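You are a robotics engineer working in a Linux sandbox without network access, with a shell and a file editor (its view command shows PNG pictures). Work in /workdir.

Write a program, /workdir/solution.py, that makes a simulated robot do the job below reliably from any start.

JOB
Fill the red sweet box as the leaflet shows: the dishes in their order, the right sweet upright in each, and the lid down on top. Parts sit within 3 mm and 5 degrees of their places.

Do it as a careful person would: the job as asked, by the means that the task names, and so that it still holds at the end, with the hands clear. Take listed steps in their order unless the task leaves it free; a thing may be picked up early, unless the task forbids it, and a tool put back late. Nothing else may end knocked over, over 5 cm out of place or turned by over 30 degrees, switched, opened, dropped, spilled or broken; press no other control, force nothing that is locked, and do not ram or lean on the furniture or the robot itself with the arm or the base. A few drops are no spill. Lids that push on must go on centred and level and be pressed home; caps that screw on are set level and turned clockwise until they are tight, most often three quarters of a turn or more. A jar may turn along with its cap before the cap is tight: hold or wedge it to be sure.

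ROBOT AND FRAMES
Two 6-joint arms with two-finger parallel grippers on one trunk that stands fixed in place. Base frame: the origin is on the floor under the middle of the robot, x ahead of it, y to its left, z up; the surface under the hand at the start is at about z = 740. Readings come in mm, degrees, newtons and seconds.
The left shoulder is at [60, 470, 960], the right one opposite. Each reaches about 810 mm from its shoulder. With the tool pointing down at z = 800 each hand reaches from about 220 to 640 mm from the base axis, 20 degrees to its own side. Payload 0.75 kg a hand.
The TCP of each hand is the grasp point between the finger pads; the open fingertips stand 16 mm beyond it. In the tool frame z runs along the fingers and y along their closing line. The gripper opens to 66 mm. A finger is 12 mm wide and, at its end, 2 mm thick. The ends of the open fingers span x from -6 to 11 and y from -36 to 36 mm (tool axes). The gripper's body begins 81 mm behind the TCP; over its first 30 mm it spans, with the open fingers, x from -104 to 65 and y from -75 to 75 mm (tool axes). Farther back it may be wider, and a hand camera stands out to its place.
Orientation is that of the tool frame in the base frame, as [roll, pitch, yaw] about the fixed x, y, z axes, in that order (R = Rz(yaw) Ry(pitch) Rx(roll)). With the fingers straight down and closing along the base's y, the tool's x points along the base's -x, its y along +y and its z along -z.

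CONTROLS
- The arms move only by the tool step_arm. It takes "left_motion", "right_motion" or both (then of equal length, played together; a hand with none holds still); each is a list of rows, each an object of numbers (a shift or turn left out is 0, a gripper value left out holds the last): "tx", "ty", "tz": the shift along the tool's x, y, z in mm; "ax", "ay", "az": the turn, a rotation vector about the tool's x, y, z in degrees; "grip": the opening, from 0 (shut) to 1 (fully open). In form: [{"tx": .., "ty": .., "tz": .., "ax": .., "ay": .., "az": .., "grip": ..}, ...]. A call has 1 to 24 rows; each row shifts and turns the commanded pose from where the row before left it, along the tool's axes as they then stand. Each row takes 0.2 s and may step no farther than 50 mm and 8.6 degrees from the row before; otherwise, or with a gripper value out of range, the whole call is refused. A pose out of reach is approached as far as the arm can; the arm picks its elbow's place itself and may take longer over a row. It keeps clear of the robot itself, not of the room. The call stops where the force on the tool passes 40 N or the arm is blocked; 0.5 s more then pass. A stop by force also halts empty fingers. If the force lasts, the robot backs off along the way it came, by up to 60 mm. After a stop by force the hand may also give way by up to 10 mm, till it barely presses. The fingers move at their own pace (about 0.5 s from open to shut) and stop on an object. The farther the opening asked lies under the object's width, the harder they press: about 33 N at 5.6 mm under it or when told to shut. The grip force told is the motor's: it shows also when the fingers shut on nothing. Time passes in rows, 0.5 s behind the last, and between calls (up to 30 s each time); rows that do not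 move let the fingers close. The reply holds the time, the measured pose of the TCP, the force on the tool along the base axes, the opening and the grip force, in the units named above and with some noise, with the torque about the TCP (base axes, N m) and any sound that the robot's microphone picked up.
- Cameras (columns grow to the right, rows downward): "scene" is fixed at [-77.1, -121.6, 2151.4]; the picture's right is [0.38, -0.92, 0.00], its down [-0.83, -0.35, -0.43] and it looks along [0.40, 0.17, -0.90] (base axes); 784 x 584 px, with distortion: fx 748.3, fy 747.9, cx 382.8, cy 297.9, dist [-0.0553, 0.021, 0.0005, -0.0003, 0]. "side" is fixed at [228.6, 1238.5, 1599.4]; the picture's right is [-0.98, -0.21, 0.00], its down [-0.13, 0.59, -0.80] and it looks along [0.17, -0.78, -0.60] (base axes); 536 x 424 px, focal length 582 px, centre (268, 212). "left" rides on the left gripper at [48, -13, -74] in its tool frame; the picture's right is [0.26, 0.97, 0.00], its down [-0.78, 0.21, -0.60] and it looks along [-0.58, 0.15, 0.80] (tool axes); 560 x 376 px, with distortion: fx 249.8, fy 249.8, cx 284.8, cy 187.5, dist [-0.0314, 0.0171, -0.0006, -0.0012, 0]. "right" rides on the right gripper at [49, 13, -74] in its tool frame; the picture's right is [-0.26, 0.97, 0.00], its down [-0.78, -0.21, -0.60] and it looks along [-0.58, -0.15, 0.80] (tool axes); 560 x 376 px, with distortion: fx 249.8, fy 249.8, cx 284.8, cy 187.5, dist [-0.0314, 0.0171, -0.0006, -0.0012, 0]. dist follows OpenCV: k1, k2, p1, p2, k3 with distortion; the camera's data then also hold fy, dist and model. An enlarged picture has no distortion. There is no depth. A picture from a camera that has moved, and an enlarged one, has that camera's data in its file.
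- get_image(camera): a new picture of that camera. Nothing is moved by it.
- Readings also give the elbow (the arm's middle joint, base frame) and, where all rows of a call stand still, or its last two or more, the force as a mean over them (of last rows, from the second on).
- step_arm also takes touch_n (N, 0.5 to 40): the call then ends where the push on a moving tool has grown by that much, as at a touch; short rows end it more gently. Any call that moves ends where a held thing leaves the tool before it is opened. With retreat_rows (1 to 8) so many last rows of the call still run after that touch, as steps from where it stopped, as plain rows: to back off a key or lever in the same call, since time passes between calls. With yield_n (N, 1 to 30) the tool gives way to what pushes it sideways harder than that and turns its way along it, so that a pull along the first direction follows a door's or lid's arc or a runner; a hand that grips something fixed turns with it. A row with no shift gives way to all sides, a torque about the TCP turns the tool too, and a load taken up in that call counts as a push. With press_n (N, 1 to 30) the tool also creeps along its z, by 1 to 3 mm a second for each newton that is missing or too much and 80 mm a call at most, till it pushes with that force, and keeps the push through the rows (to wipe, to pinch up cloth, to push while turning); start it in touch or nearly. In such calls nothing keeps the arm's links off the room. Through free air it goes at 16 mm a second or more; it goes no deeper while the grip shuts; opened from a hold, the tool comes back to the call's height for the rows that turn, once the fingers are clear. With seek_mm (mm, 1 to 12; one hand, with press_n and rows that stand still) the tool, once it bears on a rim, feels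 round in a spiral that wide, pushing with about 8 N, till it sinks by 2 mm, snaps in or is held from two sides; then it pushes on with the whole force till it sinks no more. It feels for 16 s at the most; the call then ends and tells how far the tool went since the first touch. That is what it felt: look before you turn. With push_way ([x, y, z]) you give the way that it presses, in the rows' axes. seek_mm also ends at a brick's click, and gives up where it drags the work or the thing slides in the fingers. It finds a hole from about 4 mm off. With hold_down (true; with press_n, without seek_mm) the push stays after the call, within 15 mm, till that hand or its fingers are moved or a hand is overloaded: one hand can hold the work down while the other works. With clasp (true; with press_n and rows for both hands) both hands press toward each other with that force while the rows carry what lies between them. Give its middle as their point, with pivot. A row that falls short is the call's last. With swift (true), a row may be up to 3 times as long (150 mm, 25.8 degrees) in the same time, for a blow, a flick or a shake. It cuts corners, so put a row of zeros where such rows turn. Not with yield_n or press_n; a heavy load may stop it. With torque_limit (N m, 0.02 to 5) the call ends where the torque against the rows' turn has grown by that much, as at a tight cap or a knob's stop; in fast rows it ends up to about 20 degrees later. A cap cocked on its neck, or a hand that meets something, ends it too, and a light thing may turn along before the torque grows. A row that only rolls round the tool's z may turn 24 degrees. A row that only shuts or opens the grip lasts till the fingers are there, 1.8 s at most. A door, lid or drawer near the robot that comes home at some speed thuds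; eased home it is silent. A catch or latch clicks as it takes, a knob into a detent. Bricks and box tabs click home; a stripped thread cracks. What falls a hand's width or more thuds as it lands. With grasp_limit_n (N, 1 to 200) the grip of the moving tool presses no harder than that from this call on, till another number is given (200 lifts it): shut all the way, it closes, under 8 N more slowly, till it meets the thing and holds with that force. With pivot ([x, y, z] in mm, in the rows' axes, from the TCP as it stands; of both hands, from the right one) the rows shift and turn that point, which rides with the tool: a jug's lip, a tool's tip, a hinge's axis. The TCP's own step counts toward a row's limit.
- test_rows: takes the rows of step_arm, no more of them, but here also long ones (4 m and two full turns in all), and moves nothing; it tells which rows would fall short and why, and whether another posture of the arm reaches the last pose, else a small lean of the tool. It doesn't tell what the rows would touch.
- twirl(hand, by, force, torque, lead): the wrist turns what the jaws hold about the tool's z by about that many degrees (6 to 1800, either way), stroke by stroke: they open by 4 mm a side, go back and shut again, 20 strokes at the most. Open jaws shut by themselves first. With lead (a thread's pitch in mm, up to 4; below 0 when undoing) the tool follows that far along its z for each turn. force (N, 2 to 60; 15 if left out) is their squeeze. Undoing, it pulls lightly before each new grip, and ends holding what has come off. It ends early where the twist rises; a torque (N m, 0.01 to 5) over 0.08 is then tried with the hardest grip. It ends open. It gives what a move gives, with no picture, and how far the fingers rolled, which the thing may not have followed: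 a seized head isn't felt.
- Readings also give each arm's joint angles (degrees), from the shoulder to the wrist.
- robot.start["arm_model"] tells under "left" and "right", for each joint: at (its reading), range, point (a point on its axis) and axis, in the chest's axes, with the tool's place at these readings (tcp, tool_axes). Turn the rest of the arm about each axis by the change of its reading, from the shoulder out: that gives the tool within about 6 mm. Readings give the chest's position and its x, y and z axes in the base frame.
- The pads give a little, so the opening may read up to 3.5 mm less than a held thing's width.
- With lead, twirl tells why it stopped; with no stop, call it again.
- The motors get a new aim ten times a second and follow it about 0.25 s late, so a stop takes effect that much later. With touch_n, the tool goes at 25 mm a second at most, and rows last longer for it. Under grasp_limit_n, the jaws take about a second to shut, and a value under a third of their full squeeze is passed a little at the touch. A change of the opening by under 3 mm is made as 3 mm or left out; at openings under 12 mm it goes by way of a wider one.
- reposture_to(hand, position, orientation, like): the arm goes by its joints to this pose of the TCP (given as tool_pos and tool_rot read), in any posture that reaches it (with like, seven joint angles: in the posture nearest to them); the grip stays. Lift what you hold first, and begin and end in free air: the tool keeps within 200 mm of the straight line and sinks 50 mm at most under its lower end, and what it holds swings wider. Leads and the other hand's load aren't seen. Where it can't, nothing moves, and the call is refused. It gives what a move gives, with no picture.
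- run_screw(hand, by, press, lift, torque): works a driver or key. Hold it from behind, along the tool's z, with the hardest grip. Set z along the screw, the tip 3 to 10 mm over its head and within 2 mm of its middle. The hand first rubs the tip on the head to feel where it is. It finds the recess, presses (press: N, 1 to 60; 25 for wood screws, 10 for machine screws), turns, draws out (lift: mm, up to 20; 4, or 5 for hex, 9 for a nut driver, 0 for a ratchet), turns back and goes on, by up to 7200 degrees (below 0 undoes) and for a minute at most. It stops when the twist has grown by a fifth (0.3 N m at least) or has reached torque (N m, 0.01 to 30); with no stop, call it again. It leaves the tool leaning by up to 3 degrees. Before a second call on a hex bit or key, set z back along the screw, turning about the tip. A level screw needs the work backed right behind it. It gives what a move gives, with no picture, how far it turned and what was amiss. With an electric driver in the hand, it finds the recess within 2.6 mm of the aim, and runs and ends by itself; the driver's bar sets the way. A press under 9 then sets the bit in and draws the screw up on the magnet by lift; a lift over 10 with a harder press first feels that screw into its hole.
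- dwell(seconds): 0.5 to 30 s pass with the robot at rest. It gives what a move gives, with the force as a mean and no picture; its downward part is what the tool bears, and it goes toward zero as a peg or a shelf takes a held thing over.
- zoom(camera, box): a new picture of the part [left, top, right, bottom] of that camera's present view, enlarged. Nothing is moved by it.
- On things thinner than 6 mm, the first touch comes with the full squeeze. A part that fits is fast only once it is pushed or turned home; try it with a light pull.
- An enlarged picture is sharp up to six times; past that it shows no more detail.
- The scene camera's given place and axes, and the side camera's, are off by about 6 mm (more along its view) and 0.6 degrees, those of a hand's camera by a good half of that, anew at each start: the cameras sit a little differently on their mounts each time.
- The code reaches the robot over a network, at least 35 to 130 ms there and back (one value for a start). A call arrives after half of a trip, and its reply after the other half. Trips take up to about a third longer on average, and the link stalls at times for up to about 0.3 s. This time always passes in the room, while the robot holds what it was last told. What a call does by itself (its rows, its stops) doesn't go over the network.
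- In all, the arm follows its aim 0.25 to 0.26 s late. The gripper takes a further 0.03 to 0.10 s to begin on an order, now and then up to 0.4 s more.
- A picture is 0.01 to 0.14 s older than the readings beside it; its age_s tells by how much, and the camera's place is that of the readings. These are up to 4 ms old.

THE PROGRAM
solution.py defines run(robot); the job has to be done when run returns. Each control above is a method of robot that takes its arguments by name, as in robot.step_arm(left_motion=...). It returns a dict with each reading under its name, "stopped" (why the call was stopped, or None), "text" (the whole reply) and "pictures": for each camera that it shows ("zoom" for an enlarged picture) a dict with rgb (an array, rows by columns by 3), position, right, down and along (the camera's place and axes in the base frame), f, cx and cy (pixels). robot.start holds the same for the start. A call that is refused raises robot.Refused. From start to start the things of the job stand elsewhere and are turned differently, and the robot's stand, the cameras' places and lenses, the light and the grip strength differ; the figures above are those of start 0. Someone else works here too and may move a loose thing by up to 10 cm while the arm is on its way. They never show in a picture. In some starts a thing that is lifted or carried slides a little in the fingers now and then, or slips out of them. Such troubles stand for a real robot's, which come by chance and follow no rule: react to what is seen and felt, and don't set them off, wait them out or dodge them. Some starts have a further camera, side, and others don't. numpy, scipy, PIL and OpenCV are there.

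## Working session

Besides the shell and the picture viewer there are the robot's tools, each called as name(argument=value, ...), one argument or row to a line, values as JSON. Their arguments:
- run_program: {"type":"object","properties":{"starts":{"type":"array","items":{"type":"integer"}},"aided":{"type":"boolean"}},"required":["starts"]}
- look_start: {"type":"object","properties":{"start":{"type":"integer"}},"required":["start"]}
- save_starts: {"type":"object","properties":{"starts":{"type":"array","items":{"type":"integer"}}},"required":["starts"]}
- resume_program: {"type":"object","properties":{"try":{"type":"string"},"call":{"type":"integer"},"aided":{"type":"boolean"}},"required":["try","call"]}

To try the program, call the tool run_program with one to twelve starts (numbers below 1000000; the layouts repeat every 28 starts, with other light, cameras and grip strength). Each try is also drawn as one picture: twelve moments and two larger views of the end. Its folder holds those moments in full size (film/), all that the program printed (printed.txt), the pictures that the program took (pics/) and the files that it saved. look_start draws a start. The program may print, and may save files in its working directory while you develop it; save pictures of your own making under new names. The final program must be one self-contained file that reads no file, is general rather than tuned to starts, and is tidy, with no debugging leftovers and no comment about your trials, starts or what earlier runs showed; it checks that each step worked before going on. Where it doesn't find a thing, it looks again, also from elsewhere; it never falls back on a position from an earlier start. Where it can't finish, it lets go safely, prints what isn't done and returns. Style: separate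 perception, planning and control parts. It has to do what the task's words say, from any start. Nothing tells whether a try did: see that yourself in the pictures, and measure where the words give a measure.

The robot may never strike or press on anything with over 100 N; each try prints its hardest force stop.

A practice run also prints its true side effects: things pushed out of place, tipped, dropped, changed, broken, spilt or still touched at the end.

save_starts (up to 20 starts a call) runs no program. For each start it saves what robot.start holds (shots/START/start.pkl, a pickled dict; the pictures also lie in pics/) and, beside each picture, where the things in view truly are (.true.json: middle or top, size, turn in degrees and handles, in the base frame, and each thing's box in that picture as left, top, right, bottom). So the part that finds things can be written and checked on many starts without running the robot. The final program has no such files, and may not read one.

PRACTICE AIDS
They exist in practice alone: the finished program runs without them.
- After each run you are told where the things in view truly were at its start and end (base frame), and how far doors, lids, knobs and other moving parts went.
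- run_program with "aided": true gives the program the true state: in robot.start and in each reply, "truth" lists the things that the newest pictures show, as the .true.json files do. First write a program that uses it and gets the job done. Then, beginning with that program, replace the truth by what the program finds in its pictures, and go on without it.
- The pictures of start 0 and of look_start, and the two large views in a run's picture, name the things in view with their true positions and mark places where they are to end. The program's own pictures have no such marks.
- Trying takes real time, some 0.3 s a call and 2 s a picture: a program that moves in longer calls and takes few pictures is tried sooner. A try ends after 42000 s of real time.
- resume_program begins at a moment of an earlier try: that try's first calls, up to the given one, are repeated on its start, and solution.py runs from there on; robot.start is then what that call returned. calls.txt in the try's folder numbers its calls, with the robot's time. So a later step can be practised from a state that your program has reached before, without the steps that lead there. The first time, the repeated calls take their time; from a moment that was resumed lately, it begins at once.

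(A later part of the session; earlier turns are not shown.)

```bash
cd /workdir && cat dev/debug.py dev/drop.py dev/ed.py
```

```text
# ---------------------------------------------------------------- development harness
import pickle, time, traceback
np.set_printoptions(precision=1, suppress=True, linewidth=200)
_D = dict(n=0, t=0, calls=[], truth={}, job=None, last=None, ncall=0)
_LOG = open('log.txt', 'w')
_print = print
def print(*a):
    if not isinstance(a[0], Exception): _print(*a)
def log(*a): _print(f"{_D['t']:6.1f} c{_D['ncall']}", *a, file=_LOG, flush=True)
_KEY={'lacquer sweet box':'box','sweet box lid':'lid','small mooncake':'mooncake','green tea cake':'tea','red foil sweet':'foil','long sweet board':'board'}
class _Robot:
    def __init__(s, r): s.r = r; s.start = r.start; s.Refused = r.Refused; _D['last'] = {k: v for k, v in r.start.items() if k not in ('pictures', 'arm_model')}
    def __getattr__(s, name):
        def call(**k):
            r = getattr(s.r, name)(**k); _D['ncall'] += 1
            for t in r.get('truth') or (): _D['truth'][_KEY.get(t['name'], t['name'].split()[0])] = t
            if 'left_tool_pos' in r:
                _D['t'] = r['t']; _D['last'] = {a: b for a, b in r.items() if a not in ('pictures', 'truth')}
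                extra = [l for l in r['text'].split('\n') if not l.startswith(('t:', 'left_', 'right_', 'chest', 'left joints allow', 'right joints allow', 'stops so far')) and l.strip()]
                if extra: log('   !!', ' | '.join(extra)[:200])
            return r
        return call
def _wrap(cls, name, before=None, after=None):
    f = getattr(cls, name)
    def g(self, *a, **k):
        if before: before(self, *a, **k)
        r = f(self, *a, **k)
        if after: after(self, r, *a, **k)
        return r
    setattr(cls, name, g)
def _shot(self, shot, camera, points=None):
    _D['n'] += 1; shot.n = f"p{_D['n']:03d}"; v = shot.view
    cv2.imwrite(shot.n + '.jpg', v.rgb[:, :, ::-1], [cv2.IMWRITE_JPEG_QUALITY, 96, cv2.IMWRITE_JPEG_SAMPLING_FACTOR, cv2.IMWRITE_JPEG_SAMPLING_FACTOR_444])
    shot.meta = dict(camera=camera, f=v.f, cx=v.centre[0], cy=v.centre[1], position=v.told_pose[:3, 3], right=v.told_pose[:3, 0], down=v.told_pose[:3, 1], along=v.told_pose[:3, 2], read=_D['last'], truth=dict(_D['truth']), before=_dump(self.world))
    pickle.dump(shot.meta, open(shot.n + '.pkl', 'wb'))
def _dump(w): return dict(nodes={k: dict(vars(n)) for k, n in w.nodes.items()}, parents=dict(w.parents), spans=dict(w.spans), cov=w.cov.astype(np.float32), openings=dict(w.openings), extra=dict(table=w.table, woods=dict(w.woods)))
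def _studied(self, r, *a, **k):
    if not hasattr(self, 'n'): return
    self.meta['after'] = {k: self.world.place(k, self.camera) for k in self.world.things + list(HANDS)}; self.meta['scores'] = dict(self.scores)
    pickle.dump(self.meta, open(self.n + '.pkl', 'wb'))
    if self.scores and self.hand: log('   ', self.n, self.camera[0], ' '.join(f'{k}{int(100 * v)}' for k, v in self.scores.items()))
_wrap(Eyes, 'shoot', after=_shot); _wrap(Shot, 'study', after=_studied); _wrap(Shot, 'study_fingers', after=_studied)
def _follow0(self, path, pace, *a, **k): self._q0 = self.world.joints(self.hand); self._lag0 = self.lag.values.copy(); self._aim0 = self.aim
def _follow(self, r, path, pace, *a, **k): _D['calls'].append(dict(hand=self.hand, q0=self._q0, want=np.array(path[-1]), q=self.world.joints(self.hand), aim=self.aim, aim0=self._aim0, lag=self._lag0, pace=pace, t=_D['t']))
_wrap(Arm, 'follow', _follow0, _follow)
_wrap(Arm, 'line', after=lambda s, r, tool, *a, **k: log('      line z', round(tool[2, 3] - 740, 1), 'miss', twist_between(tool, s.tool), 'F', _D['last'][s.hand + '_ft_force']))
_wrap(Arm, 'grip', after=lambda s, r, o, **k: log('   grip', round(o, 1), k, '->', s.opening, _D['last'][s.hand + '_gripper_force']))
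def _tilt(g): return int(round(np.degrees(np.arcsin(g[2, 0]))))
def _pick0(s, move): name = move.name; s._grip = move.grip; log('PICK', name, move.hand, 'tilt', _tilt(move.grip), 'cost', round(move.cost, 1), 'to', move.goal.parent or move.goal.local[:2, 3], 'at', s.world.place(name)[:3, 3], 'lean', round(tilt_of(s.world.place(name))), 'TRUE', _D['truth'].get(name, {}).get('centre'), _D['truth'].get(name, {}).get('tilt'))
_wrap(Skills, 'pick', _pick0)
_wrap(Skills, 'check_hold', after=lambda s, r, hand, name, *a: log('   held', name, 'vs plan', twist_between(inverse(s._grip), s.world.place(name, hand)), 'open', s.world.openings[hand]))
def _true(name):
    T = _D['truth']
    if name not in T or 'box' not in T: return ''
    b, t = T['box'], T[name]; d = about(2, -b['yaw']) @ (np.array(t['centre']) - b['centre'])
    return f"TRUE r={norm(d[:2]):.1f} a={wrap(np.degrees(np.arctan2(d[1], d[0])) - 30, 60):.1f} foot={t['foot_top_z']} tilt={t['tilt']} yaw={wrap(t['yaw'] - b['yaw'], 60):.0f}"
_wrap(Skills, 'place', after=lambda s, r, hand, name, goal: log('PLACED', name, (s.offset(name), _true(name)) if goal.parent else twist_between(goal.local, s.world.place(name))))
_wrap(Skills, 'slide_box', lambda s, m, sh: log('SLIDE', m.name, m.hand, sh, s.world.place('box')[:3, 3], round(yaw_of(s.world.place('box')), 1)), lambda s, r, *a: log('SLID', s.world.place('box')[:3, 3], round(yaw_of(s.world.place('box')), 1)))
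_wrap(Skills, 'survey', after=lambda s, r, *a, **k: log('SURVEY', f"p{_D['n']:03d}", 'missing', [k for k in SHAPES if k not in s.world.things]))
_wrap(World, 'note_axis', after=lambda s, r, name, axes, m: log('AXIS', name, 'rest', round(m[0], 1), 'up', round(m[axes[:, 2] > .74].max(), 1), 'toppled', round(m[axes[:, 2] < .74].max(), 1), 'best', round(np.degrees(np.arccos(axes[m.argmax(), 2].clip(-1, 1)))), '->', round(tilt_of(s.place(name))), 'TRUE', _D['truth'].get(name, {}).get('tilt')))
_wrap(Setback, '__init__', lambda s, m: log('SETBACK', m))
def _tr(name): t = _D['truth'].get(name, {}); return f"TRUE {t.get('centre')} {t.get('tilt')} {t.get('yaw')}"
_wrap(Shot, 'hunt', lambda s, name, guess: (s.meta.update(hunt=(name, guess)), pickle.dump(s.meta, open(s.n + '.pkl', 'wb'))), lambda s, r, name, guess: log('  HUNT', s.n, name, r and (s.world.place(name)[:3, 3], round(tilt_of(s.world.place(name))), round(yaw_of(s.world.place(name)))), _tr(name)))
_wrap(Skills, 'examine', after=lambda s, r, name: name in SWEETS or log('EXAMINED', name, s.world.place(name)[:3, 3], round(tilt_of(s.world.place(name))), round(yaw_of(s.world.place(name))), _tr(name)))
_wrap(Job, 'audit', after=lambda s, r: log('AUDIT', s.audited))
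_wrap(Skills, '__init__', lambda s, r: _D.update(job=s))
_run = run
def run(robot):
    t0 = time.time()
    try: _run(_Robot(robot)); _D['job'].eyes.look_closely('scene', 'box')
    except Exception: log(traceback.format_exc()); print(traceback.format_exc()[-600:])
    log('END real', round(time.time() - t0), 'cpu', round(time.process_time())); pickle.dump(_D['calls'], open('moves.pkl', 'wb'))


_travel = Skills.travel; _follow_ = Arm.follow; _play = Arm.play; _DROP = dict(seen=set(), cut=None, open=False, rng=None)
def _t(s, hand, tool, opening=None):
    if _DROP['rng'] is None: _DROP['rng'] = np.random.default_rng(int(abs(s.arms[hand].robot.start['left_tool_pos'][0]) * 10) + SEED)
    for name in s.world.children(hand):
        if name not in _DROP['seen'] and _DROP['rng'].random() < (.75 if hand == 'left' else .25):
            _DROP['cut'] = _DROP['rng'].uniform(.4, 1)
        if hand == 'left' or _DROP['cut']: _DROP['seen'].add(name)
    _travel(s, hand, tool, opening)
def _f(s, path, pace, *a, **k):
    cut, _DROP['cut'] = _DROP['cut'], None
    if not cut: return _follow_(s, path, pace, *a, **k)
    _DROP['open'] = True
    _follow_(s, path[:max(1, int(len(path) * cut))], pace, *a, **k)
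    raise Setback('INJECTED DROP')
def _p(s, rows, **k):
    if _DROP['open']: _DROP['open'] = False; rows[max(0, len(rows) - 4)]['grip'] = (s.opening + 14) / 66; k['grasp_limit_n'] = 200
    _play(s, rows, **k)
Skills.travel = _t; Arm.follow = _f; Arm.play = _p; SEED = 0
import glob
def sub(mod,a,b,n=1):
    f=glob.glob(f'/workdir/src/{mod}_*.py')[0]; s=open(f).read()
    assert s.count(a)==n,(mod,a[:60],s.count(a)); open(f,'w').write(s.replace(a,b))
def between(mod,a,b,new):
    f=glob.glob(f'/workdir/src/{mod}_*.py')[0]; s=open(f).read()
    assert s.count(a)==1,(mod,a[:60],s.count(a)); i=s.index(a); j=s.index(b,i+1) if b else len(s); open(f,'w').write(s[:i]+new+s[j:])
```

```bash
cd /workdir && cat src/i_skills.py src/j_job.py
```

```text
# ======================================================================================
# Control: picking, placing and sliding, each checked by the hand's camera
# ======================================================================================

PARKED = {hand: backward(pose(heading(angle) * 280 + UP * 40, about(2, angle) @ DOWNWARD))
          for hand, angle in zip(HANDS, (-82, 82))}
ASIDE = {"left": 5.0, "right": 12.0}
LOOKING_HEIGHT = 52.0


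def backed_off(tool, distance):
    return tool @ pose((0, 0, -distance))


class Skills:
    def __init__(self, robot):
        self.world = World()
        self.world.read(robot.start)
        self.eyes = Eyes(robot, self.world)
        self.planner = Planner(self.world)
        self.arms = {hand: Arm(robot, self.world, hand) for hand in HANDS}

    def park(self, hands=HANDS[::-1]):
        for hand in hands:
            if np.abs(self.world.joints(hand) - PARKED[hand]).max() > 6:
                self.arms[hand].follow(self.planner.path(hand, PARKED[hand]), 40)

    def travel(self, hand, tool, opening=None):
        self.park([other for other in HANDS if other != hand])
        joints = np.clip(self.world.joints_within_reach(hand, tool), JOINT_LOW - 6, JOINT_HIGH + 4)
        pace = 28 if self.world.children(hand) else 40
        self.arms[hand].follow(self.planner.path(hand, joints), pace, opening)

    def survey(self):
        """Looks the table over from above. A hand that holds something stays over the table."""
        self.park([hand for hand in HANDS if not self.world.children(hand)])
        wanted = list(SHAPES)
        for hand in HANDS:
            if self.world.children(hand):
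                self.arms[hand].follow(self.planner.path(hand, np.r_[ASIDE[hand], self.world.joints(hand)[1:]]), 28)
                wanted = ["box"]
        self.eyes.survey(wanted)

    def tour(self, name):
        """Looks for a thing with the hands' cameras, piece by piece of the table."""
        for area in patches(3, 6):
            spot = np.array([area[:2].mean(), area[2:].mean(), TABLE_Z])
            hand = HANDS[int(spot[1] < 0)]
            if name not in self.world.things and not self.world.children(hand):
                self.travel(hand, self.viewpoint(hand, spot, 0, 0, 190), FULL_OPENING)
                self.eyes.discover([name], [(self.eyes.look(hand), area)])

    def viewpoint(self, hand, spot, roll, tilt, distance):
        outward = (spot - SHOULDER[hand]) * (1, 1, 0)
        angle = np.degrees(np.arctan2(outward[1], outward[0])) + roll
        return grip_at(spot, angle, tilt, 0) @ pose((0.25 * distance, 0, -distance))

    def calibrate(self, hand):
        """Learns the arm's errors from views of the known things in varied postures."""
        spots = sorted((self.world.place(name)[:3, 3] for name in self.world.children(None)
                        if name in ("box", "lid") + FANS),
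                       key=lambda spot: abs(norm((spot - SHOULDER[hand])[:2]) - 520))
        spots = [spot for spot in spots[:3] if norm((spot - SHOULDER[hand])[:2]) < 700] or spots[:1]
        postures = ((0, 0), (-70, 0), (-130, 30), (70, 0), (130, 30))
        for (roll, tilt), spot in zip(postures, itertools.cycle(spots)):
            self.travel(hand, self.viewpoint(hand, spot, roll, tilt, 150), FULL_OPENING)
            if roll in (0, 70):
                self.eyes.look_at_fingers(hand)
            self.eyes.look(hand)

    def require(self, hand, name):
        if not self.eyes.look(hand, name).seen(name) and not self.eyes.look_closely(hand, name).seen(name):
            self.world.forget(name)
            raise Setback(f"{name} is not where it was")

    def view(self, hand, name, roll, distance):
        """Holds the hand's camera over a thing and studies its picture."""
        spot = self.world.whereabouts(name)[:3, 3] + UP * SHAPES[name].top
        self.travel(hand, self.viewpoint(hand, spot, roll, abs(roll) / 8, distance), FULL_OPENING)
        return self.eyes.look(hand, name)

    def examine(self, name):
        """Goes round a thing that may lean on others or lie on its side, till three views agree."""
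        world, hand, guess = self.world, self.planner.nearer_hand(name), self.world.whereabouts(name)
        axes, merits = np.vstack([guess[:3, 2], sphere_points(150)]), []
        if name in world.things:
            world.loosen(name, (1, 1, 6, 0, 0, 0))
        for roll in np.array((-100, 0, 100, 40, -40, -120)) * np.copysign(1, world.joints(hand)[5]):
            shot = self.view(hand, name, roll, 55 + 1.3 * SHAPES[name].radius + 30 * (name not in world.things))
            if shot.scores.get(name, 0) < 0.6 and shot.hunt(name, guess):
                merits = []
            if name in world.things:
                shot = self.eyes.look_closely(hand, name)
                merits += [name in SWEETS and shot.axis_merits(name, axes)] if shot.seen(name) else []
            if len(merits) == 3:
                break
        if len(merits) < 2:
            world.forget(name)
            raise Setback(f"{name} is not where it was")
        if name in SWEETS:
            world.note_axis(name, axes, sum(merits))
        world.examined.add(name)

    def reach_for(self, move):
        """Brings the open fingers round the thing."""
        world, arm, name = self.world, self.arms[move.hand], move.name
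        planned = world.place(name) @ move.grip
        top = apply(world.place(name), SHAPES[name].faces)[..., 2].max() + 1
        if world.parents[name] == "box":
            top = max(top, TABLE_Z + BOX_FLOOR + FAN_DISH.top)
        above = (top + 9 - apply(planned, (0, 0, 16))[2]) / -planned[2, 2]
        self.travel(move.hand, backed_off(planned, above + 45), FULL_OPENING)
        for distance, opening in ((above, self.planner.approach_opening(name)), (0, None)):
            self.require(move.hand, name)
            tool = world.place(name) @ move.grip
            if norm(twist_between(planned, tool)) > 14:
                raise Setback(f"{name} has moved")
            if not distance:
                arm.settle(backed_off(tool, above), 2.5)
            arm.settle(backed_off(tool, distance), 4.0 if distance else 1.2, opening)
        if arm.miss(tool) > 3:
            world.nudge(name, 4)
            raise Setback(f"the fingers do not get round {name}")

    def pick(self, move):
        world, arm, name = self.world, self.arms[move.hand], move.name
        self.reach_for(move)
        arm.grip(0, grasp_limit_n=handling(name).force)
        if not self.is_gripped(move.hand, name):
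            opening = arm.opening
            arm.grip(self.planner.approach_opening(name), grasp_limit_n=200)
            world.nudge(name, 4)
            raise Setback(f"the fingers shut to {opening} mm on {name}")
        stray = twist_between(pose(), world.place(name, move.hand) @ move.grip) * (1, 0, 1, 0, 1, 0)
        world.put(name, move.hand, twisted(pose(), stray) @ inverse(move.grip), (0.3,) * 6)
        world.nudge(name, 1.0)

    def is_gripped(self, hand, name):
        width = handling(name).width
        return max(width - 8, 1.0) < self.arms[hand].opening < width + 3

    def check_hold(self, hand, name, *landmarks):
        """Sees how the thing sits in the fingers, and that the landmarks are in their places."""
        if not self.is_gripped(hand, name):
            raise Setback(f"{name} has slipped out of the fingers")
        self.world.nudge(name, 0.5)
        shot = self.eyes.look(hand, name, *landmarks)
        for landmark in landmarks:
            if landmark in shot.scores and not shot.seen(landmark):
                self.world.forget(landmark)
                raise Setback(f"{landmark} is not where it was")
        if name not in SWEETS and not shot.seen(name):
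            self.world.nudge(name, 6)
            shot.study(name, alone=True)

    def place(self, hand, name, goal):
        """Carries the held thing to the goal and sets it down there."""
        world, arm, how = self.world, self.arms[hand], handling(name)
        far = goal.parent is None or norm((self.planner.pose_of(goal) - world.place(name))[:3, 3]) > 8
        if far:
            foot = apply(world.place(name), SHAPES[name].surface)[:, 2].min() - TABLE_Z
            arm.line(shifted(arm.tool, UP * max(25, LOOKING_HEIGHT - foot)))
        self.check_hold(hand, name)
        landing = self.landing(hand, name, goal)

        def tool(height):
            return shifted(self.planner.pose_of(landing), UP * height) @ world.place(hand, name)

        if far:
            self.travel(hand, tool(LOOKING_HEIGHT))
            world.nudge("box", 0.5)
            self.check_hold(hand, name, *["box"] * bool(goal.parent))
            landing = self.landing(hand, name, goal, arm.tool)
            arm.settle(tool(LOOKING_HEIGHT - 15), 3.0)
        for _ in range(3):
            for _ in range(4 if goal.parent else 0):
                arm.settle(tool(how.hover), how.tolerance)
                self.check_hold(hand, name)
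                if arm.miss(tool(how.hover)) < how.tolerance + 1:
                    break
            arm.settle(tool(how.hover), how.tolerance if goal.parent else 3.0)
            if not how.hover:
                break
            arm.line(tool(0), pace=5, learn=False)
            self.check_hold(hand, name)
            if goal.parent is None or arm.tool[2, 3] - tool(0)[2, 3] < 3:
                break
        self.let_go(hand, name)
        self.require(hand, name)
        if goal.parent and name in SWEETS:
            self.examine(name)
        elif goal.parent:
            self.eyes.look_closely(hand, name)

    def landing(self, hand, name, goal, near=None):
        landing = self.planner.landing(hand, name, goal, near)
        if landing is None:
            raise Setback(f"{name} cannot be set down as it is held")
        return landing

    def let_go(self, hand, name):
        world, arm = self.world, self.arms[hand]
        if tilt_of(world.place(name)) > 20:
            world.examined.discard(name)
        world.settle(name, world.place(name), 2.0)
        opening = max(handling(name).release, arm.opening + 4)
        arm.grip(opening, grasp_limit_n=200)
        if arm.opening < opening - 1:  # the fingers are jammed in a dish, and would lift it
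            arm.grip(min(arm.opening - 1, opening - 3.1), grasp_limit_n=handling(name).force)
        for other in ("box", DISH_OF.get(name)):
            if world.parents[name] == "box" and other in world.things:
                world.loosen(other, (0.5, 0.5, 0, 0, 0, 0.4))
        self.withdraw(hand)

    def withdraw(self, hand):
        arm = self.arms[hand]
        arm.line(shifted(arm.tool, UP * 30))
        arm.line(backed_off(arm.tool, 40), opening=FULL_OPENING)

    def slide_box(self, move, shift):
        world, arm = self.world, self.arms[move.hand]
        self.reach_for(move)
        arm.grip(0, grasp_limit_n=200)
        start = arm.tool
        try:
            arm.line(shifted(start, shift + UP), pace=8, learn=False)
        finally:
            arm.grip(handling(move.name).release)
            slid = shifted(world.place("box"), (arm.tool[:3, 3] - start[:3, 3]) * (1, 1, 0))
            world.put("box", None, slid, (5, 5, 0.15, 0.1, 0.1, 3))
        self.withdraw(move.hand)
        self.require(move.hand, "box")


# ======================================================================================
# The job
# ======================================================================================

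MOST_TRIES = 14


class Job(Skills):
    def __init__(self, robot):
        super().__init__(robot)
        self.tries, self.placings = collections.Counter(), collections.Counter()
        self.accepted, self.unfound = set(), set()
        self.audited, self.setbacks = False, 0

    def first_slot(self):
        """The green dish's slot: where it sits, or else that on the near left."""
        for slot in range(6) if "green" in self.world.children("box") else ():
            if norm(twist_between(slot_pose(slot), self.world.place("green", "box"))) < 10:
                return slot
        return round((yaw_of(self.world.place("box")) - 30) / 60)

    def goal(self, name):
        if name in SWEETS:
            dish = DISH_OF[name]
            spot = self.goal(dish).local[:3, 3]
            if dish in self.world.things:
                spot[:2] += np.clip(self.world.place(dish, "box")[:2, 3] - spot[:2], -1, 1) / 2
            return Goal("box", pose(spot + UP * (DISH_FLOOR + SHAPES[name].waist)))
        if name in FANS:
            return Goal("box", slot_pose(self.first_slot() + FANS.index(name)))
        return Goal("box", pose(UP * (BOX_FLANGE if name == "lid" else BOX_FLOOR)))

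    def offset(self, name):
        place = inverse(self.goal(name).local) @ self.world.place(name, "box")
        return np.r_[place[:3, 3], tilt_of(place), wrap(yaw_of(place), SHAPES[name].symmetry or 1e-6)]

    def is_done(self, name):
        if name not in self.world.children("box"):
            return False
        x, y, z, tilt, yaw = self.offset(name)
        if name in SWEETS:
            slack = 2.3 if name in self.accepted else min(1.1 + 0.25 * self.placings[name], 2.6)
            return np.hypot(x, y) < slack and z < 4 and tilt < 15
        return np.hypot(x, y) < 2.4 and z < 1.8 and tilt < 3 and abs(yaw) < 4

    def accept(self, name):
        """Notes that a thing is in its place, where a dish can only sit flat between the ribs."""
        self.accepted.add(name)
        if name not in SWEETS:
            place = self.world.place(name, "box")
            seat = pose(self.goal(name).local[:3, 3], about(2, yaw_of(place) - self.offset(name)[4]))
            self.world.pin(name, seat, (0.6, 0.6, 0.1, 0.1, 0.1, 0.8))

    def find(self, name):
        """Looks from above, then close to where the thing was last, then all over the table."""
        near = [functools.partial(self.examine, name)] * (name in self.world.last_seen and name in STEPS)
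        for look in (self.survey, *near, self.survey, functools.partial(self.tour, name)):
            if name not in self.world.things:
                self.attempt(look)
        if name not in self.world.things:
            self.unfound.add(name)
            raise Setback(f"{name} is nowhere to be seen")

    def look_round(self):
        """Makes sure of where all things are."""
        self.park()
        if not self.eyes.all_in_place():
            self.survey()
        for name in ("box",) + STEPS[::-1]:
            if name not in self.unfound:
                self.find(name)

    def audit(self):
        """Looks the filled box over, and drops from mind whatever does not show in its place."""
        unseen = set(DISHES + SWEETS)
        for roll in (0, -100, 100):
            if unseen:
                shot = self.view(self.planner.nearer_hand("box"), "box", roll, 170)
                unseen = {name for name in unseen if not shot.seen(name)}
        for name in unseen:
            self.world.forget(name)
        self.audited = self.undone() == ["lid"]

    def unload(self, hand, name, wanted):
        """Sets down what the hand still holds: in its place if that is wanted and within reach."""
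        goals = itertools.chain([self.goal(name)] if wanted else [], self.planner.stopovers(name, [hand], 6))
        for goal in goals:
            if self.planner.landing(hand, name, goal):
                return self.place(hand, name, goal)
        raise Setback(f"there is no place for {name}")

    def draw_box(self):
        shift, gain = self.planner.box_shift("left", 510)
        span = norm((self.world.place("box")[:3, 3] - SHOULDER["left"])[:2])
        if span > 540 and (gain > 60 or span - gain < 530):
            move = self.planner.box_handle(shift)
            if move.name:
                self.slide_box(move, shift)

    def choose_move(self, name):
        if name in SWEETS and tilt_of(self.world.place(name)) > TOPPLED:
            return self.planner.righting_move(name)
        move = self.planner.next_move(name, self.goal(name))
        if move.cost > 9:
            clearing = self.planner.clearing_move(name, self.goal(name), move.cost - 1)
            move = clearing if clearing.name else move
        return move

    def step(self, name):
        """Makes one move that brings this thing nearer to its place."""
        self.recover()
        self.find("box")
        for hand in HANDS:
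            for held in self.world.children(hand):
                return self.unload(hand, held, held == name and self.setbacks < 3)
        if name not in self.world.children("box") or self.setbacks:
            self.look_round()
        self.find(name)
        if name == "lid" and not self.audited:
            self.audit()
        if self.world.rests_unsurely(name) or self.setbacks > 1:
            self.examine(name)
        if self.undone()[:1] != [name]:
            return
        if name != "lid":
            self.draw_box()
        move = self.choose_move(name)
        if move.name is None:
            raise Setback(f"there is no way to move {name}")
        self.pick(move)
        self.placings[name] += bool(move.goal.parent)
        self.place(move.hand, move.name, move.goal)

    def attempt(self, action):
        """Whether an action went through. Poses low down at which it failed are avoided after."""
        try:
            action()
            return True
        except Setback as setback:
            print(setback)
            self.planner.mishaps += [arm.tool for arm in self.arms.values() if arm.tool[2, 3] < TABLE_Z + 70]
            return False

    def recover(self):
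        """Finds out whether the hands still hold what they held, and lifts them clear."""
        for hand, arm in self.arms.items():
            rise = TABLE_Z + 85 - arm.tool[2, 3]
            for name in self.world.children(hand):
                arm.grip(0)
                if not self.is_gripped(hand, name):
                    self.world.forget(name)
                    rise = max(rise, 0) + 40
            if rise > 15:
                arm.line(shifted(arm.tool, UP * rise))

    def undone(self):
        steps = ("lid",) if self.audited else STEPS
        done = [name for name in steps if self.is_done(name)]
        self.accepted &= set(done)
        for name in done:
            if name not in self.accepted:
                self.accept(name)
        return [name for name in steps if name not in done]

    def do(self):
        self.survey()
        for hand in HANDS[::-1]:
            self.calibrate(hand)
        while self.undone() and self.tries[self.undone()[0]] < MOST_TRIES:
            name = self.undone()[0]
            self.tries[name] += 1
            self.setbacks = 0 if self.attempt(functools.partial(self.step, name)) else self.setbacks + 1
        self.park()
        print("Not done:", self.undone())


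def run(robot):
    Job(robot).do()
```

```bash
cd /workdir && cat src/g_planning.py src/h_control.py
```

```text
# ======================================================================================
# Planning: grips, stances, stopovers and paths
# ======================================================================================

DOWNWARD = about(1, 180)
Handling = collections.namedtuple("Handling", "width approach release force drops hover tolerance")
Move = collections.namedtuple("Move", "cost name hand grip goal")
Goal = collections.namedtuple("Goal", "parent local")  # a pose in the box's frame, or the base's
NO_MOVE = Move(np.inf, None, None, None, None)
DETOUR = 3.5  # the cost of handling a thing once more


def handling(name):
    """The gripped width, the openings before and after, the squeeze, the heights from which
    the thing may be let go, and how high over that and how finely it is lined up."""
    if name in SWEETS:
        width = SHAPES[name].width
        return Handling(width, width + 14, width + 4, 3.0, (2.0, 4.0, 6.0, 8.0, 10.0), 0.0, 0.7)
    if name == "lid":
        return Handling(2 * KNOB_RADIUS, 44.0, 36.0, 200.0, (-1.5,), 12.5, 0.7)
    return Handling(4.2 if name == "box" else DISH_WALL, 20.0, 13.0, 200.0, (0.5,), 14.0, 1.2)


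def grip_at(point, angle, tilt, depth):
    """The tool pose that has this point between the pads, that far behind the fingertips.
    The tool leans in the plane of the given heading, with its camera on the upper side."""
    rotation = about(2, angle) @ DOWNWARD @ about(1, tilt)
    return pose(point - rotation @ (3.2, 0, 16 - depth), rotation)


def tilt_cost(tilt):
    return (tilt / (30 if tilt > 0 else 14)) ** 2


def wall_grips(outline, thickness, height, walls):
    """Pinches of these walls. The thing's weight twists it least where the wall is nearest to it."""
    corners = outline.corners(thickness / 2, height)
    sums = cv2.moments(corners[:, :2].astype(np.float32))
    weight = np.array([sums["m10"], sums["m01"], 0]) / sums["m00"]
    for wall in walls:
        a, b = corners[wall], corners[(wall + 1) % len(corners)]
        along = unit(b - a)
        angle = np.degrees(np.arctan2(along[1], along[0]))
        for lever, flip, tilt in itertools.product((-32, -21, -10, -5, 0, 5, 10, 21, 32), (0, 180),
                                                   (-22, -12, 0, 12, 24, 33, 40, 45)):
            run = (weight - a) @ along + lever
            if 12 < run < norm(b - a) - 12:
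                point = a + along * run + UP * 4 * abs(np.sin(np.radians(tilt)))
                yield grip_at(point, angle + flip, tilt, 0), tilt_cost(tilt) + (lever / 16) ** 2


@functools.cache
def grips(name):
    """Tool poses in the thing's frame, each with a cost; its symmetric copies are left out."""
    shape = SHAPES[name]
    if name in SWEETS:
        height, depth = (0.0, 5.0) if name in BALLS else (2.0, 1.5)
        return [(grip_at(UP * (height + rise), 0, tilt, depth), tilt_cost(tilt) + 0.7 * rise)
                for tilt in (-10, 0, 10, 20, 28, 35, 41, 46) for rise in (0, 3)]
    if name == "lid":
        return [(grip_at(UP * KNOB_MIDDLE, angle, tilt, 7.5), tilt_cost(tilt))
                for angle in range(0, 60, 10) for tilt in (0, 15, 28, 38, 46, 52)]
    if name == "box":
        return list(wall_grips(shape.outline, 4.2, 10.5, (0,)))
    return list(wall_grips(shape.outline, DISH_WALL, 14.0, (0, 1, 3) if name in FANS else (0,)))


@functools.cache
def copies(name):
    """The turns about its own axis that leave a thing the same."""
    angles = np.arange(0, 360, SHAPES[name].symmetry or 7.5)
    return np.array([pose(rotation=about(2, angle)) for angle in angles])


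@functools.cache
def gripper_points(opening):
    """Points on the gripper in the tool frame, and the room that each needs."""
    sections = np.array(Fingers.HULL)
    fingers = []
    for z in (16, 13, 10, 7, 4, 1, -2, -6, -10, -16, -24, -34, -50):
        x0, x1, y0, y1 = (np.interp(z, sections[:, 4], column) for column in sections.T[:4])
        fingers += [(x, side * (opening / 2 + y), z) for side in (-1, 1)
                    for x in (x0, (x0 + x1) / 2, x1) for y in (y0, y1)]
    body = [*itertools.product((-104, -80, -55), (-25, 0, 25), [-92]),
            *itertools.product((-30, 0, 30), (-75, -50, -25, 25, 50, 75), [-76]),
            *itertools.product((45, 65), (-25, 0, 25), [-67])]
    return np.array(fingers + body, float), np.repeat((0.0, 6.0), (len(fingers), len(body)))


class Planner:
    def __init__(self, world):
        self.world = world
        self.ignored = ()  # things to plan as if they were out of the way
        self.mishaps = []  # tool poses at which something went wrong

    def posture_costs(self, hand, tools):
        joints = self.world.joints_for(hand, tools)
        spare = np.minimum(joints - JOINT_LOW, JOINT_HIGH - joints)
        costs = 1.5 * np.exp(-np.maximum(spare, 0) / 8).sum(1)
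        for tool in self.mishaps:
            costs += 1.5 * np.exp(-np.square((tools - tool) / (0.6, 0.6, 0.6, 30)).sum((1, 2)))
        return np.where(spare.min(1) < 0, np.inf, costs), joints

    def room(self, name, place, tools, opening):
        """The room left round the gripper at each tool pose, with the thing at this place."""
        points, needed = gripper_points(round(opening))
        points = apply(tools, points)
        free = self.world.clearance(points, self.world.obstacles(name, *self.ignored))
        if name not in SWEETS:
            free = np.minimum(free, SHAPES[name].distance(apply(inverse(place), points)))
        return (free - needed).min(1)

    def stance_costs(self, hand, name, place, held, opening, drops=(0.0,)):
        """For each symmetric copy of a grip on the thing at this place: the cost, the joints,
        and the height above the place that the gripper has to keep."""
        tools = place @ copies(name) @ held
        costs, joints = self.posture_costs(hand, tools)
        tight = np.full((len(drops), len(tools)), np.inf)
        usable = np.flatnonzero(np.isfinite(costs))
        for row, drop in zip(tight, drops if len(usable) else ()):
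            room = self.room(name, shifted(place, UP * drop), shifted(tools[usable], UP * drop), opening)
            row[usable] = np.where(room > -1.0, 4 * np.exp(-room.clip(-1) / 1.3), np.inf) + (drop / 6) ** 2
        return costs + tight.min(0), joints, np.array(drops)[tight.argmin(0)]

    def approach_opening(self, name):
        tight = self.world.parents[name] == "box"
        return handling(name).release + 1 if tight else handling(name).approach

    def pick_costs(self, hand, name, place, grip):
        return self.stance_costs(hand, name, place, grip, self.approach_opening(name))[:2]

    def place_costs(self, hand, name, goal, grip):
        how = handling(name)
        return self.stance_costs(hand, name, self.pose_of(goal), grip, how.release, how.drops)

    def pose_of(self, goal):
        return self.world.place(goal.parent) @ goal.local

    @staticmethod
    def swing_cost(name, one, other):
        """Loosely held things swing in the fingers when the wrist rolls far."""
        return ((one[..., 5] - other[..., 5]) / (250 if name in DISHES else 110)) ** 2

    def direct_move(self, name, place, goal, hands=HANDS):
        """The best way for one hand to bring the thing from this place to the goal."""
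        best = NO_MOVE
        for hand, (grip, cost) in itertools.product(hands, sorted(grips(name), key=lambda g: g[1])):
            if cost >= best.cost or not all(self.may_reach(hand, p) for p in (place, self.pose_of(goal))):
                continue
            placing, there, _ = self.place_costs(hand, name, goal, grip)
            if cost + placing.min() >= best.cost:
                continue
            picking, here = self.pick_costs(hand, name, place, grip)
            total = cost + picking + (placing + self.swing_cost(name, here[:, None], there)).min(1)
            total += np.abs(here[:, 5] - self.world.joints(hand)[5]) / 1500
            if total.min() < best.cost:
                best = Move(total.min(), name, hand, copies(name)[total.argmin()] @ grip, goal)
        return best

    @staticmethod
    def may_reach(hand, place):
        return norm((place[:3, 3] - SHOULDER[hand])[:2]) < 800

    def free_spots(self, name, hands, shunned=None):
        """Level spots for setting the thing down, those that suit these hands first."""
        world, radius = self.world, SHAPES[name].radius
        x0, x1, y0, y1 = WORK_AREA
        spots = np.mgrid[x0:x1:6, y0:y1:6, TABLE_Z + 4:TABLE_Z + 5].reshape(3, -1).T
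        free = np.min([world.beyond_outline(other, spots) - 70 * (other == shunned)
                       for other in world.obstacles(name, "board")] + [beyond_robot(spots)], axis=0)
        past_board = world.beyond_outline("board", spots)
        level = (past_board > radius + 6) | ((past_board < -18) & (name in SWEETS)) | (name == "lid")
        gap = 12 if name == "lid" else 30
        spots = spots[level & (free > radius + gap) & (world.beyond_table(spots) < -45)]
        spans = np.array([norm((spots - SHOULDER[hand])[:, :2], axis=1) for hand in hands])
        spots = spots[np.argsort(np.abs(spans - 480).max(0))]
        while len(spots):
            yield spots[0]
            spots = spots[norm(spots - spots[0], axis=1) > 50]

    def stopovers(self, name, hands, count, shunned=None):
        spots = itertools.islice(self.free_spots(name, hands, shunned), count)
        for spot, yaw in itertools.product(spots, range(0, 360, 45) if name in FANS else (0,)):
            yield Goal(*self.world.resting(name, SHAPES[name].standing(*spot[:2], yaw)))

    def nearer_hand(self, name):
        return HANDS[int(self.world.whereabouts(name)[1, 3] < 0)]

    def next_move(self, name, goal):
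        """The first move of the best route to the goal, which may lead over a stopover on the
        table. The cost is that of the whole route."""
        place = self.world.place(name)
        best = self.direct_move(name, place, goal)
        least = DETOUR + self.direct_move(name, place, Goal(None, place)).cost / 2
        for stopover in itertools.chain(self.stopovers(name, HANDS, 4),
                                        self.stopovers(name, [self.nearer_hand(name)], 1)):
            if least >= best.cost:
                break
            second = self.direct_move(name, stopover.local, goal)
            if second.cost + least < best.cost:
                first = self.direct_move(name, place, stopover)
                if first.cost + second.cost + DETOUR < best.cost:
                    best = first._replace(cost=first.cost + second.cost + DETOUR)
        return best

    def clearing_move(self, name, goal, cost):
        """A move that takes a neighbour out of the way, if that makes the route cheaper."""
        world, best = self.world, NO_MOVE._replace(cost=cost)
        for other in world.children(None):
            if other in STEPS and other != name and world.beyond_outline(other, world.place(name)[:3, 3]) < 130:
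                self.ignored = (other,)
                after = self.next_move(name, goal).cost + DETOUR
                self.ignored = ()
                if after < best.cost:
                    move = self.move_away(other, name)
                    best = min(best, move._replace(cost=move.cost + after), key=lambda m: m.cost)
        return best

    def move_away(self, name, shunned):
        goals = self.stopovers(name, [self.nearer_hand(name)], 2, shunned)
        return min((self.direct_move(name, self.world.place(name), goal) for goal in goals),
                   key=lambda move: move.cost, default=NO_MOVE)

    def righting_move(self, name):
        """A move that turns a toppled sweet toward upright: the tool leans one way as it picks
        the sweet up, and the other way as it sets it down."""
        place, shape, best = self.world.place(name), SHAPES[name], NO_MOVE
        lean = np.degrees(np.arctan2(place[1, 2], place[0, 2]))
        for hand in HANDS:
            picks, picking = self.leaning_tools(hand, name, place, (lean, lean + 180))
            for spot in itertools.islice(self.free_spots(name, [hand]), 8):
                places, placing = self.leaning_tools(hand, name, shape.standing(*spot[:2]), range(0, 360, 15))
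                goals = places[None] @ (np.linalg.inv(picks) @ place)[:, None]
                total = picking[:, None] + placing + np.degrees(np.arccos(goals[..., 2, 2].clip(-1, 1))) / 5
                total += max(self.world.beyond_table(spot) + 130, 0) / 25
                i, j = np.unravel_index(total.argmin(), total.shape)
                if total[i, j] < best.cost and self.world.beyond_outline("board", spot) > 35:
                    goal = Goal(None, shape.lying(spot, goals[i, j, :3, :3]))
                    best = Move(total[i, j], name, hand, inverse(place) @ picks[i], goal)
        return best

    def leaning_tools(self, hand, name, place, angles):
        stances = list(itertools.product(angles, range(-40, 46, 5)))
        tools = np.array([grip_at(place[:3, 3], angle, tilt, 4.0) for angle, tilt in stances])
        room = self.room(name, place, tools, handling(name).approach)
        costs = self.posture_costs(hand, tools)[0] + [(tilt / 30) ** 2 for _, tilt in stances]
        return tools, np.where(room > 1, costs, np.inf)

    def box_shift(self, hand, span):
        """The clear slide that brings the box nearest to this distance from a shoulder, and
        by how much nearer."""
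        world, box = self.world, self.world.place("box")
        lengths = np.arange(0, 200, 5.0)
        shifts = np.array([np.outer(lengths, heading(angle)) for angle in range(0, 360, 5)])
        rims = apply(box, SHAPES["box"].rim) + shifts[:, :, None]
        free = np.min([world.beyond_outline(name, rims).min(-1) for name in world.children(None)
                       if name != "box"] + [-world.beyond_table(rims).max(-1)], axis=0)
        clear = np.logical_and.accumulate(free > np.minimum(9, free[:, :1] - 0.5), axis=1)
        excess = np.maximum(norm((box[:3, 3] + shifts - SHOULDER[hand])[..., :2], axis=-1) - span, 0)
        best = np.unravel_index(np.where(clear, excess + 0.2 * lengths, np.inf).argmin(), clear.shape)
        return shifts[best], excess[0, 0] - excess[best]

    def box_handle(self, shift):
        """The wall by which to slide the box: its own, or that of a dish that sits in it."""
        world, best = self.world, NO_MOVE
        handles = ["box"] + [name for name in world.children("box") if name in FANS]
        for name, hand in itertools.product(handles, HANDS):
            for grip, cost in grips(name):
                tools = world.place(name) @ copies(name) @ grip
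                lever = (tools[:, :3, 3] - world.place("box")[:3, 3])[:, :2]
                total = cost + (name != "box") + 6 * (1 - unit(lever) @ unit(shift[:2]))
                total += self.posture_costs(hand, shifted(tools, shift))[0]
                if total.min() < best.cost:
                    total += self.pick_costs(hand, name, world.place(name), grip)[0]
                if total.min() < best.cost:
                    best = Move(total.min(), name, hand, copies(name)[total.argmin()] @ grip, None)
        return best

    def landing(self, hand, name, goal, near=None):
        """The goal, turned and raised to suit the way in which the thing is held. A thing that
        has swung in the fingers may come down aslant, if the hand cannot make up for it."""
        held = self.world.place(name, hand)
        most = 90 if goal.parent is None else 20 if name in SWEETS else 6
        for slant in sorted(range(-most, most + 1, 2), key=abs):
            grip = inverse(pose(PINCH, about(1, slant)) @ pose(-PINCH) @ held)
            costs, joints, drops = self.place_costs(hand, name, goal, grip)
            costs = costs + self.swing_cost(name, joints, self.world.joints(hand))
            if near is not None:
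                costs += 20 * np.square(self.pose_of(goal) @ copies(name) @ grip - near)[:, :3, :3].sum((1, 2))
            best = costs.argmin()
            if costs[best] < 25:
                return goal._replace(local=shifted(goal.local @ copies(name)[best] @ grip @ held, UP * drops[best]))
        return None

    def swept_points(self, hand):
        points = [gripper_points(round(self.world.openings[hand]))[0]]
        points += [apply(self.world.place(name, hand), SHAPES[name].rim)
                   for name in self.world.children(hand)]
        return np.vstack(points)

    def path(self, hand, end, margin=22.0):
        """Joints from here to the end, raised and drawn in where things are in the way."""
        world, start = self.world, self.world.joints(hand)
        shares = np.linspace(0, 1, 2 + int(np.max(np.abs(end - start) / (3, 4, 6, 8, 8, 10))))
        tools = [world.tool_at(hand, start + (end - start) * share) for share in shares]
        heights = np.interp(shares, (0, 1), (tools[0][2, 3], tools[-1][2, 3]))
        bumps = np.minimum(1, 5 * np.minimum(shares, 1 - shares))[:, None]
        sags = np.outer(np.maximum(heights - [tool[2, 3] for tool in tools], 0), UP)
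        inward = unit([(SHOULDER[hand] - tool[:3, 3]) * (1, 1, 0) for tool in tools])
        points = np.array([apply(tool, self.swept_points(hand)) for tool in tools])
        best = np.inf, sags
        for lift, pull in itertools.product((0, 25, 55, 90), (0, 50, 110, 180)):
            shifts = sags + bumps * (UP * lift + inward * pull)
            free = world.clearance(points + shifts[:, None], world.obstacles()).min(1)
            cost = lift + pull + 3 * np.square(np.maximum(margin - free, 0)).sum()
            best = min(best, (cost, shifts), key=lambda choice: choice[0])
        path = np.array([world.joints_within_reach(hand, shifted(*pair)) for pair in zip(tools, best[1])])
        straight = start + np.outer(shares, end - start)
        path = straight + wrap(path - straight)
        return np.vstack([np.clip(path[1:-1], JOINT_LOW - 5, JOINT_HIGH + 3), end])


# ======================================================================================
# Control: moving the soft arms to where the fingers truly have to be
# ======================================================================================

FULL_OPENING = 66.0
ROW_KEYS = ("tx", "ty", "tz", "ax", "ay", "az")


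class JointLag:
    """How far each joint stays behind its command: a sag, and friction against its motion."""

    FRICTION = np.array([0.35, 0.7, 0.4, 0.1, 0.1, 0.1])
    SCATTER = np.array([0.6, 0.6, 0.6, 0.13, 0.13, 0.13])  # of the tool, from move to move

    def __init__(self):
        self.values = np.r_[0, -0.6, 0.25, 0, 0, 0, self.FRICTION]
        self.cov = np.diag(np.r_[[0.4] * 6, 0.25 * self.FRICTION]) ** 2

    def scatter(self, joints):
        root = np.linalg.solve(joint_slopes(*forward(joints)), np.diag(self.SCATTER))
        return root @ root.T + np.eye(6) * 0.05 ** 2

    def lead(self, ways):
        return self.values[:6] + ways * self.values[6:]

    def learn(self, lag, ways, moved, scatter):
        """Takes in the lag at the end of a move, of joints that ran or should have run."""
        self.cov += np.diag(np.r_[[1.0] * 6, self.FRICTION ** 2 / 3]) * 0.0003 * (1 + norm(moved))
        ran = moved * np.sign(ways) > 0.06
        telling = ran | ((np.abs(ways) == 1) & ((lag - self.lead(ways)) * ways > 0))
        rows = np.c_[np.eye(6), np.diag(np.sign(ways))][telling]
        gain = np.linalg.solve(rows @ self.cov @ rows.T + scatter[telling][:, telling], rows @ self.cov).T
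        self.values += gain @ np.clip(lag[telling] - rows @ self.values, -1.5, 1.5)
        self.cov -= gain @ rows @ self.cov
        self.values[6:] = np.clip(self.values[6:], 0.4 * self.FRICTION, 2 * self.FRICTION)


class Arm:
    def __init__(self, robot, world, hand):
        self.robot, self.world, self.hand = robot, world, hand
        self.aim = world.joints(hand)
        self.lag = JointLag()

    @property
    def tool(self):
        return self.world.place(self.hand)

    @property
    def opening(self):
        return self.world.openings[self.hand]

    def rows_to(self, aim):
        step = inverse(forward(self.aim)[0]) @ forward(aim)[0]
        shift, rotation = step[:3, 3], turn_vector(step[:3, :3])
        if norm(shift) > 49 or norm(rotation) > 8.5:
            return self.rows_to((self.aim + aim) / 2) + self.rows_to(aim)
        self.aim = aim
        return [dict(zip(ROW_KEYS, np.r_[shift, rotation].tolist()))]

    def play(self, rows, **options):
        """Runs the rows. If they end early, the robot goes on from where the tool has got to."""
        for first in range(0, len(rows), 24):
            try:
                reply = self.robot.step_arm(**{self.hand + "_motion": rows[first:first + 24]}, **options)
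                self.world.read(reply)
                trouble = reply["stopped"] or ("out of reach" in reply["text"] and "fell short")
            except self.robot.Refused as refusal:
                trouble = f"was refused: {refusal}"
            if trouble:
                self.aim = self.world.joints(self.hand)
                self.lag = JointLag()
                raise Setback(f"the {self.hand} arm {trouble}")

    def grip(self, opening, **options):
        self.play([{"grip": opening / FULL_OPENING}], **options)

    def follow(self, path, pace, opening=None, learn=True):
        """Runs along joint readings at this many mm a row, easing in and out."""
        path = np.vstack([self.world.joints(self.hand), path])
        tools = [forward(joints)[0] for joints in path]
        twists = np.array([twist_between(a, b) for a, b in itertools.pairwise(tools)])
        effort = np.maximum(norm(twists[:, :3], axis=1), 5 * norm(twists[:, 3:], axis=1)) / pace
        effort = np.r_[0, np.cumsum(effort)]
        count = np.arange(int(effort[-1] + 1.3 + min(effort[-1], 1.7)))
        speeds = np.minimum(1, np.minimum(0.4 + 0.4 * count, 0.12 * 2.5 ** count[::-1].clip(0, 3)))
        marks = np.r_[0, np.cumsum(speeds)] / speeds.sum() * effort[-1]
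        wanted = np.array([np.interp(marks, effort, joint) for joint in path.T]).T
        scatter = self.lag.scatter(path[-1])
        firmness = np.minimum(1, np.ptp(path, axis=0) / np.sqrt(0.4 * np.diag(scatter)))
        ways = np.sign(np.diff(wanted, axis=0)) * firmness
        rows = [row for aim in wanted[1:] + self.lag.lead(ways) for row in self.rows_to(aim)]
        if opening is not None and abs(opening - self.opening) > 1.5:
            rows[0]["grip"] = opening / FULL_OPENING
        self.play(rows)
        if learn:
            joints = self.world.joints(self.hand)
            self.lag.learn(self.aim - joints, ways[-1], joints - path[0], scatter)

    def line(self, tool, pace=12.0, opening=None, learn=True):
        """Goes straight to a pose of the tool."""
        start, twist = self.tool, twist_between(self.tool, tool)
        shares = np.linspace(0, 1, 2 + int(norm(twist[:3]) / 25))[1:]
        path = [self.world.joints_within_reach(self.hand, twisted(start, twist * share))
                for share in shares]
        if np.abs(path[-1] - self.world.joints(self.hand)).max() > 90:
            raise Setback(f"the {self.hand} wrist is at the end of its range")
        self.follow(path, pace, opening, learn)

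    def miss(self, tool):
        twist = twist_between(self.tool, tool)
        return max(norm(twist[:3] * (1, 1, 0.5)), norm(twist[3:]))

    def settle(self, tool, tolerance, opening=None):
        """Goes to a pose, and again till the readings agree."""
        for _ in range(5):
            if self.miss(tool) < tolerance and opening is None:
                return
            self.line(tool, opening=opening)
            opening = None
```

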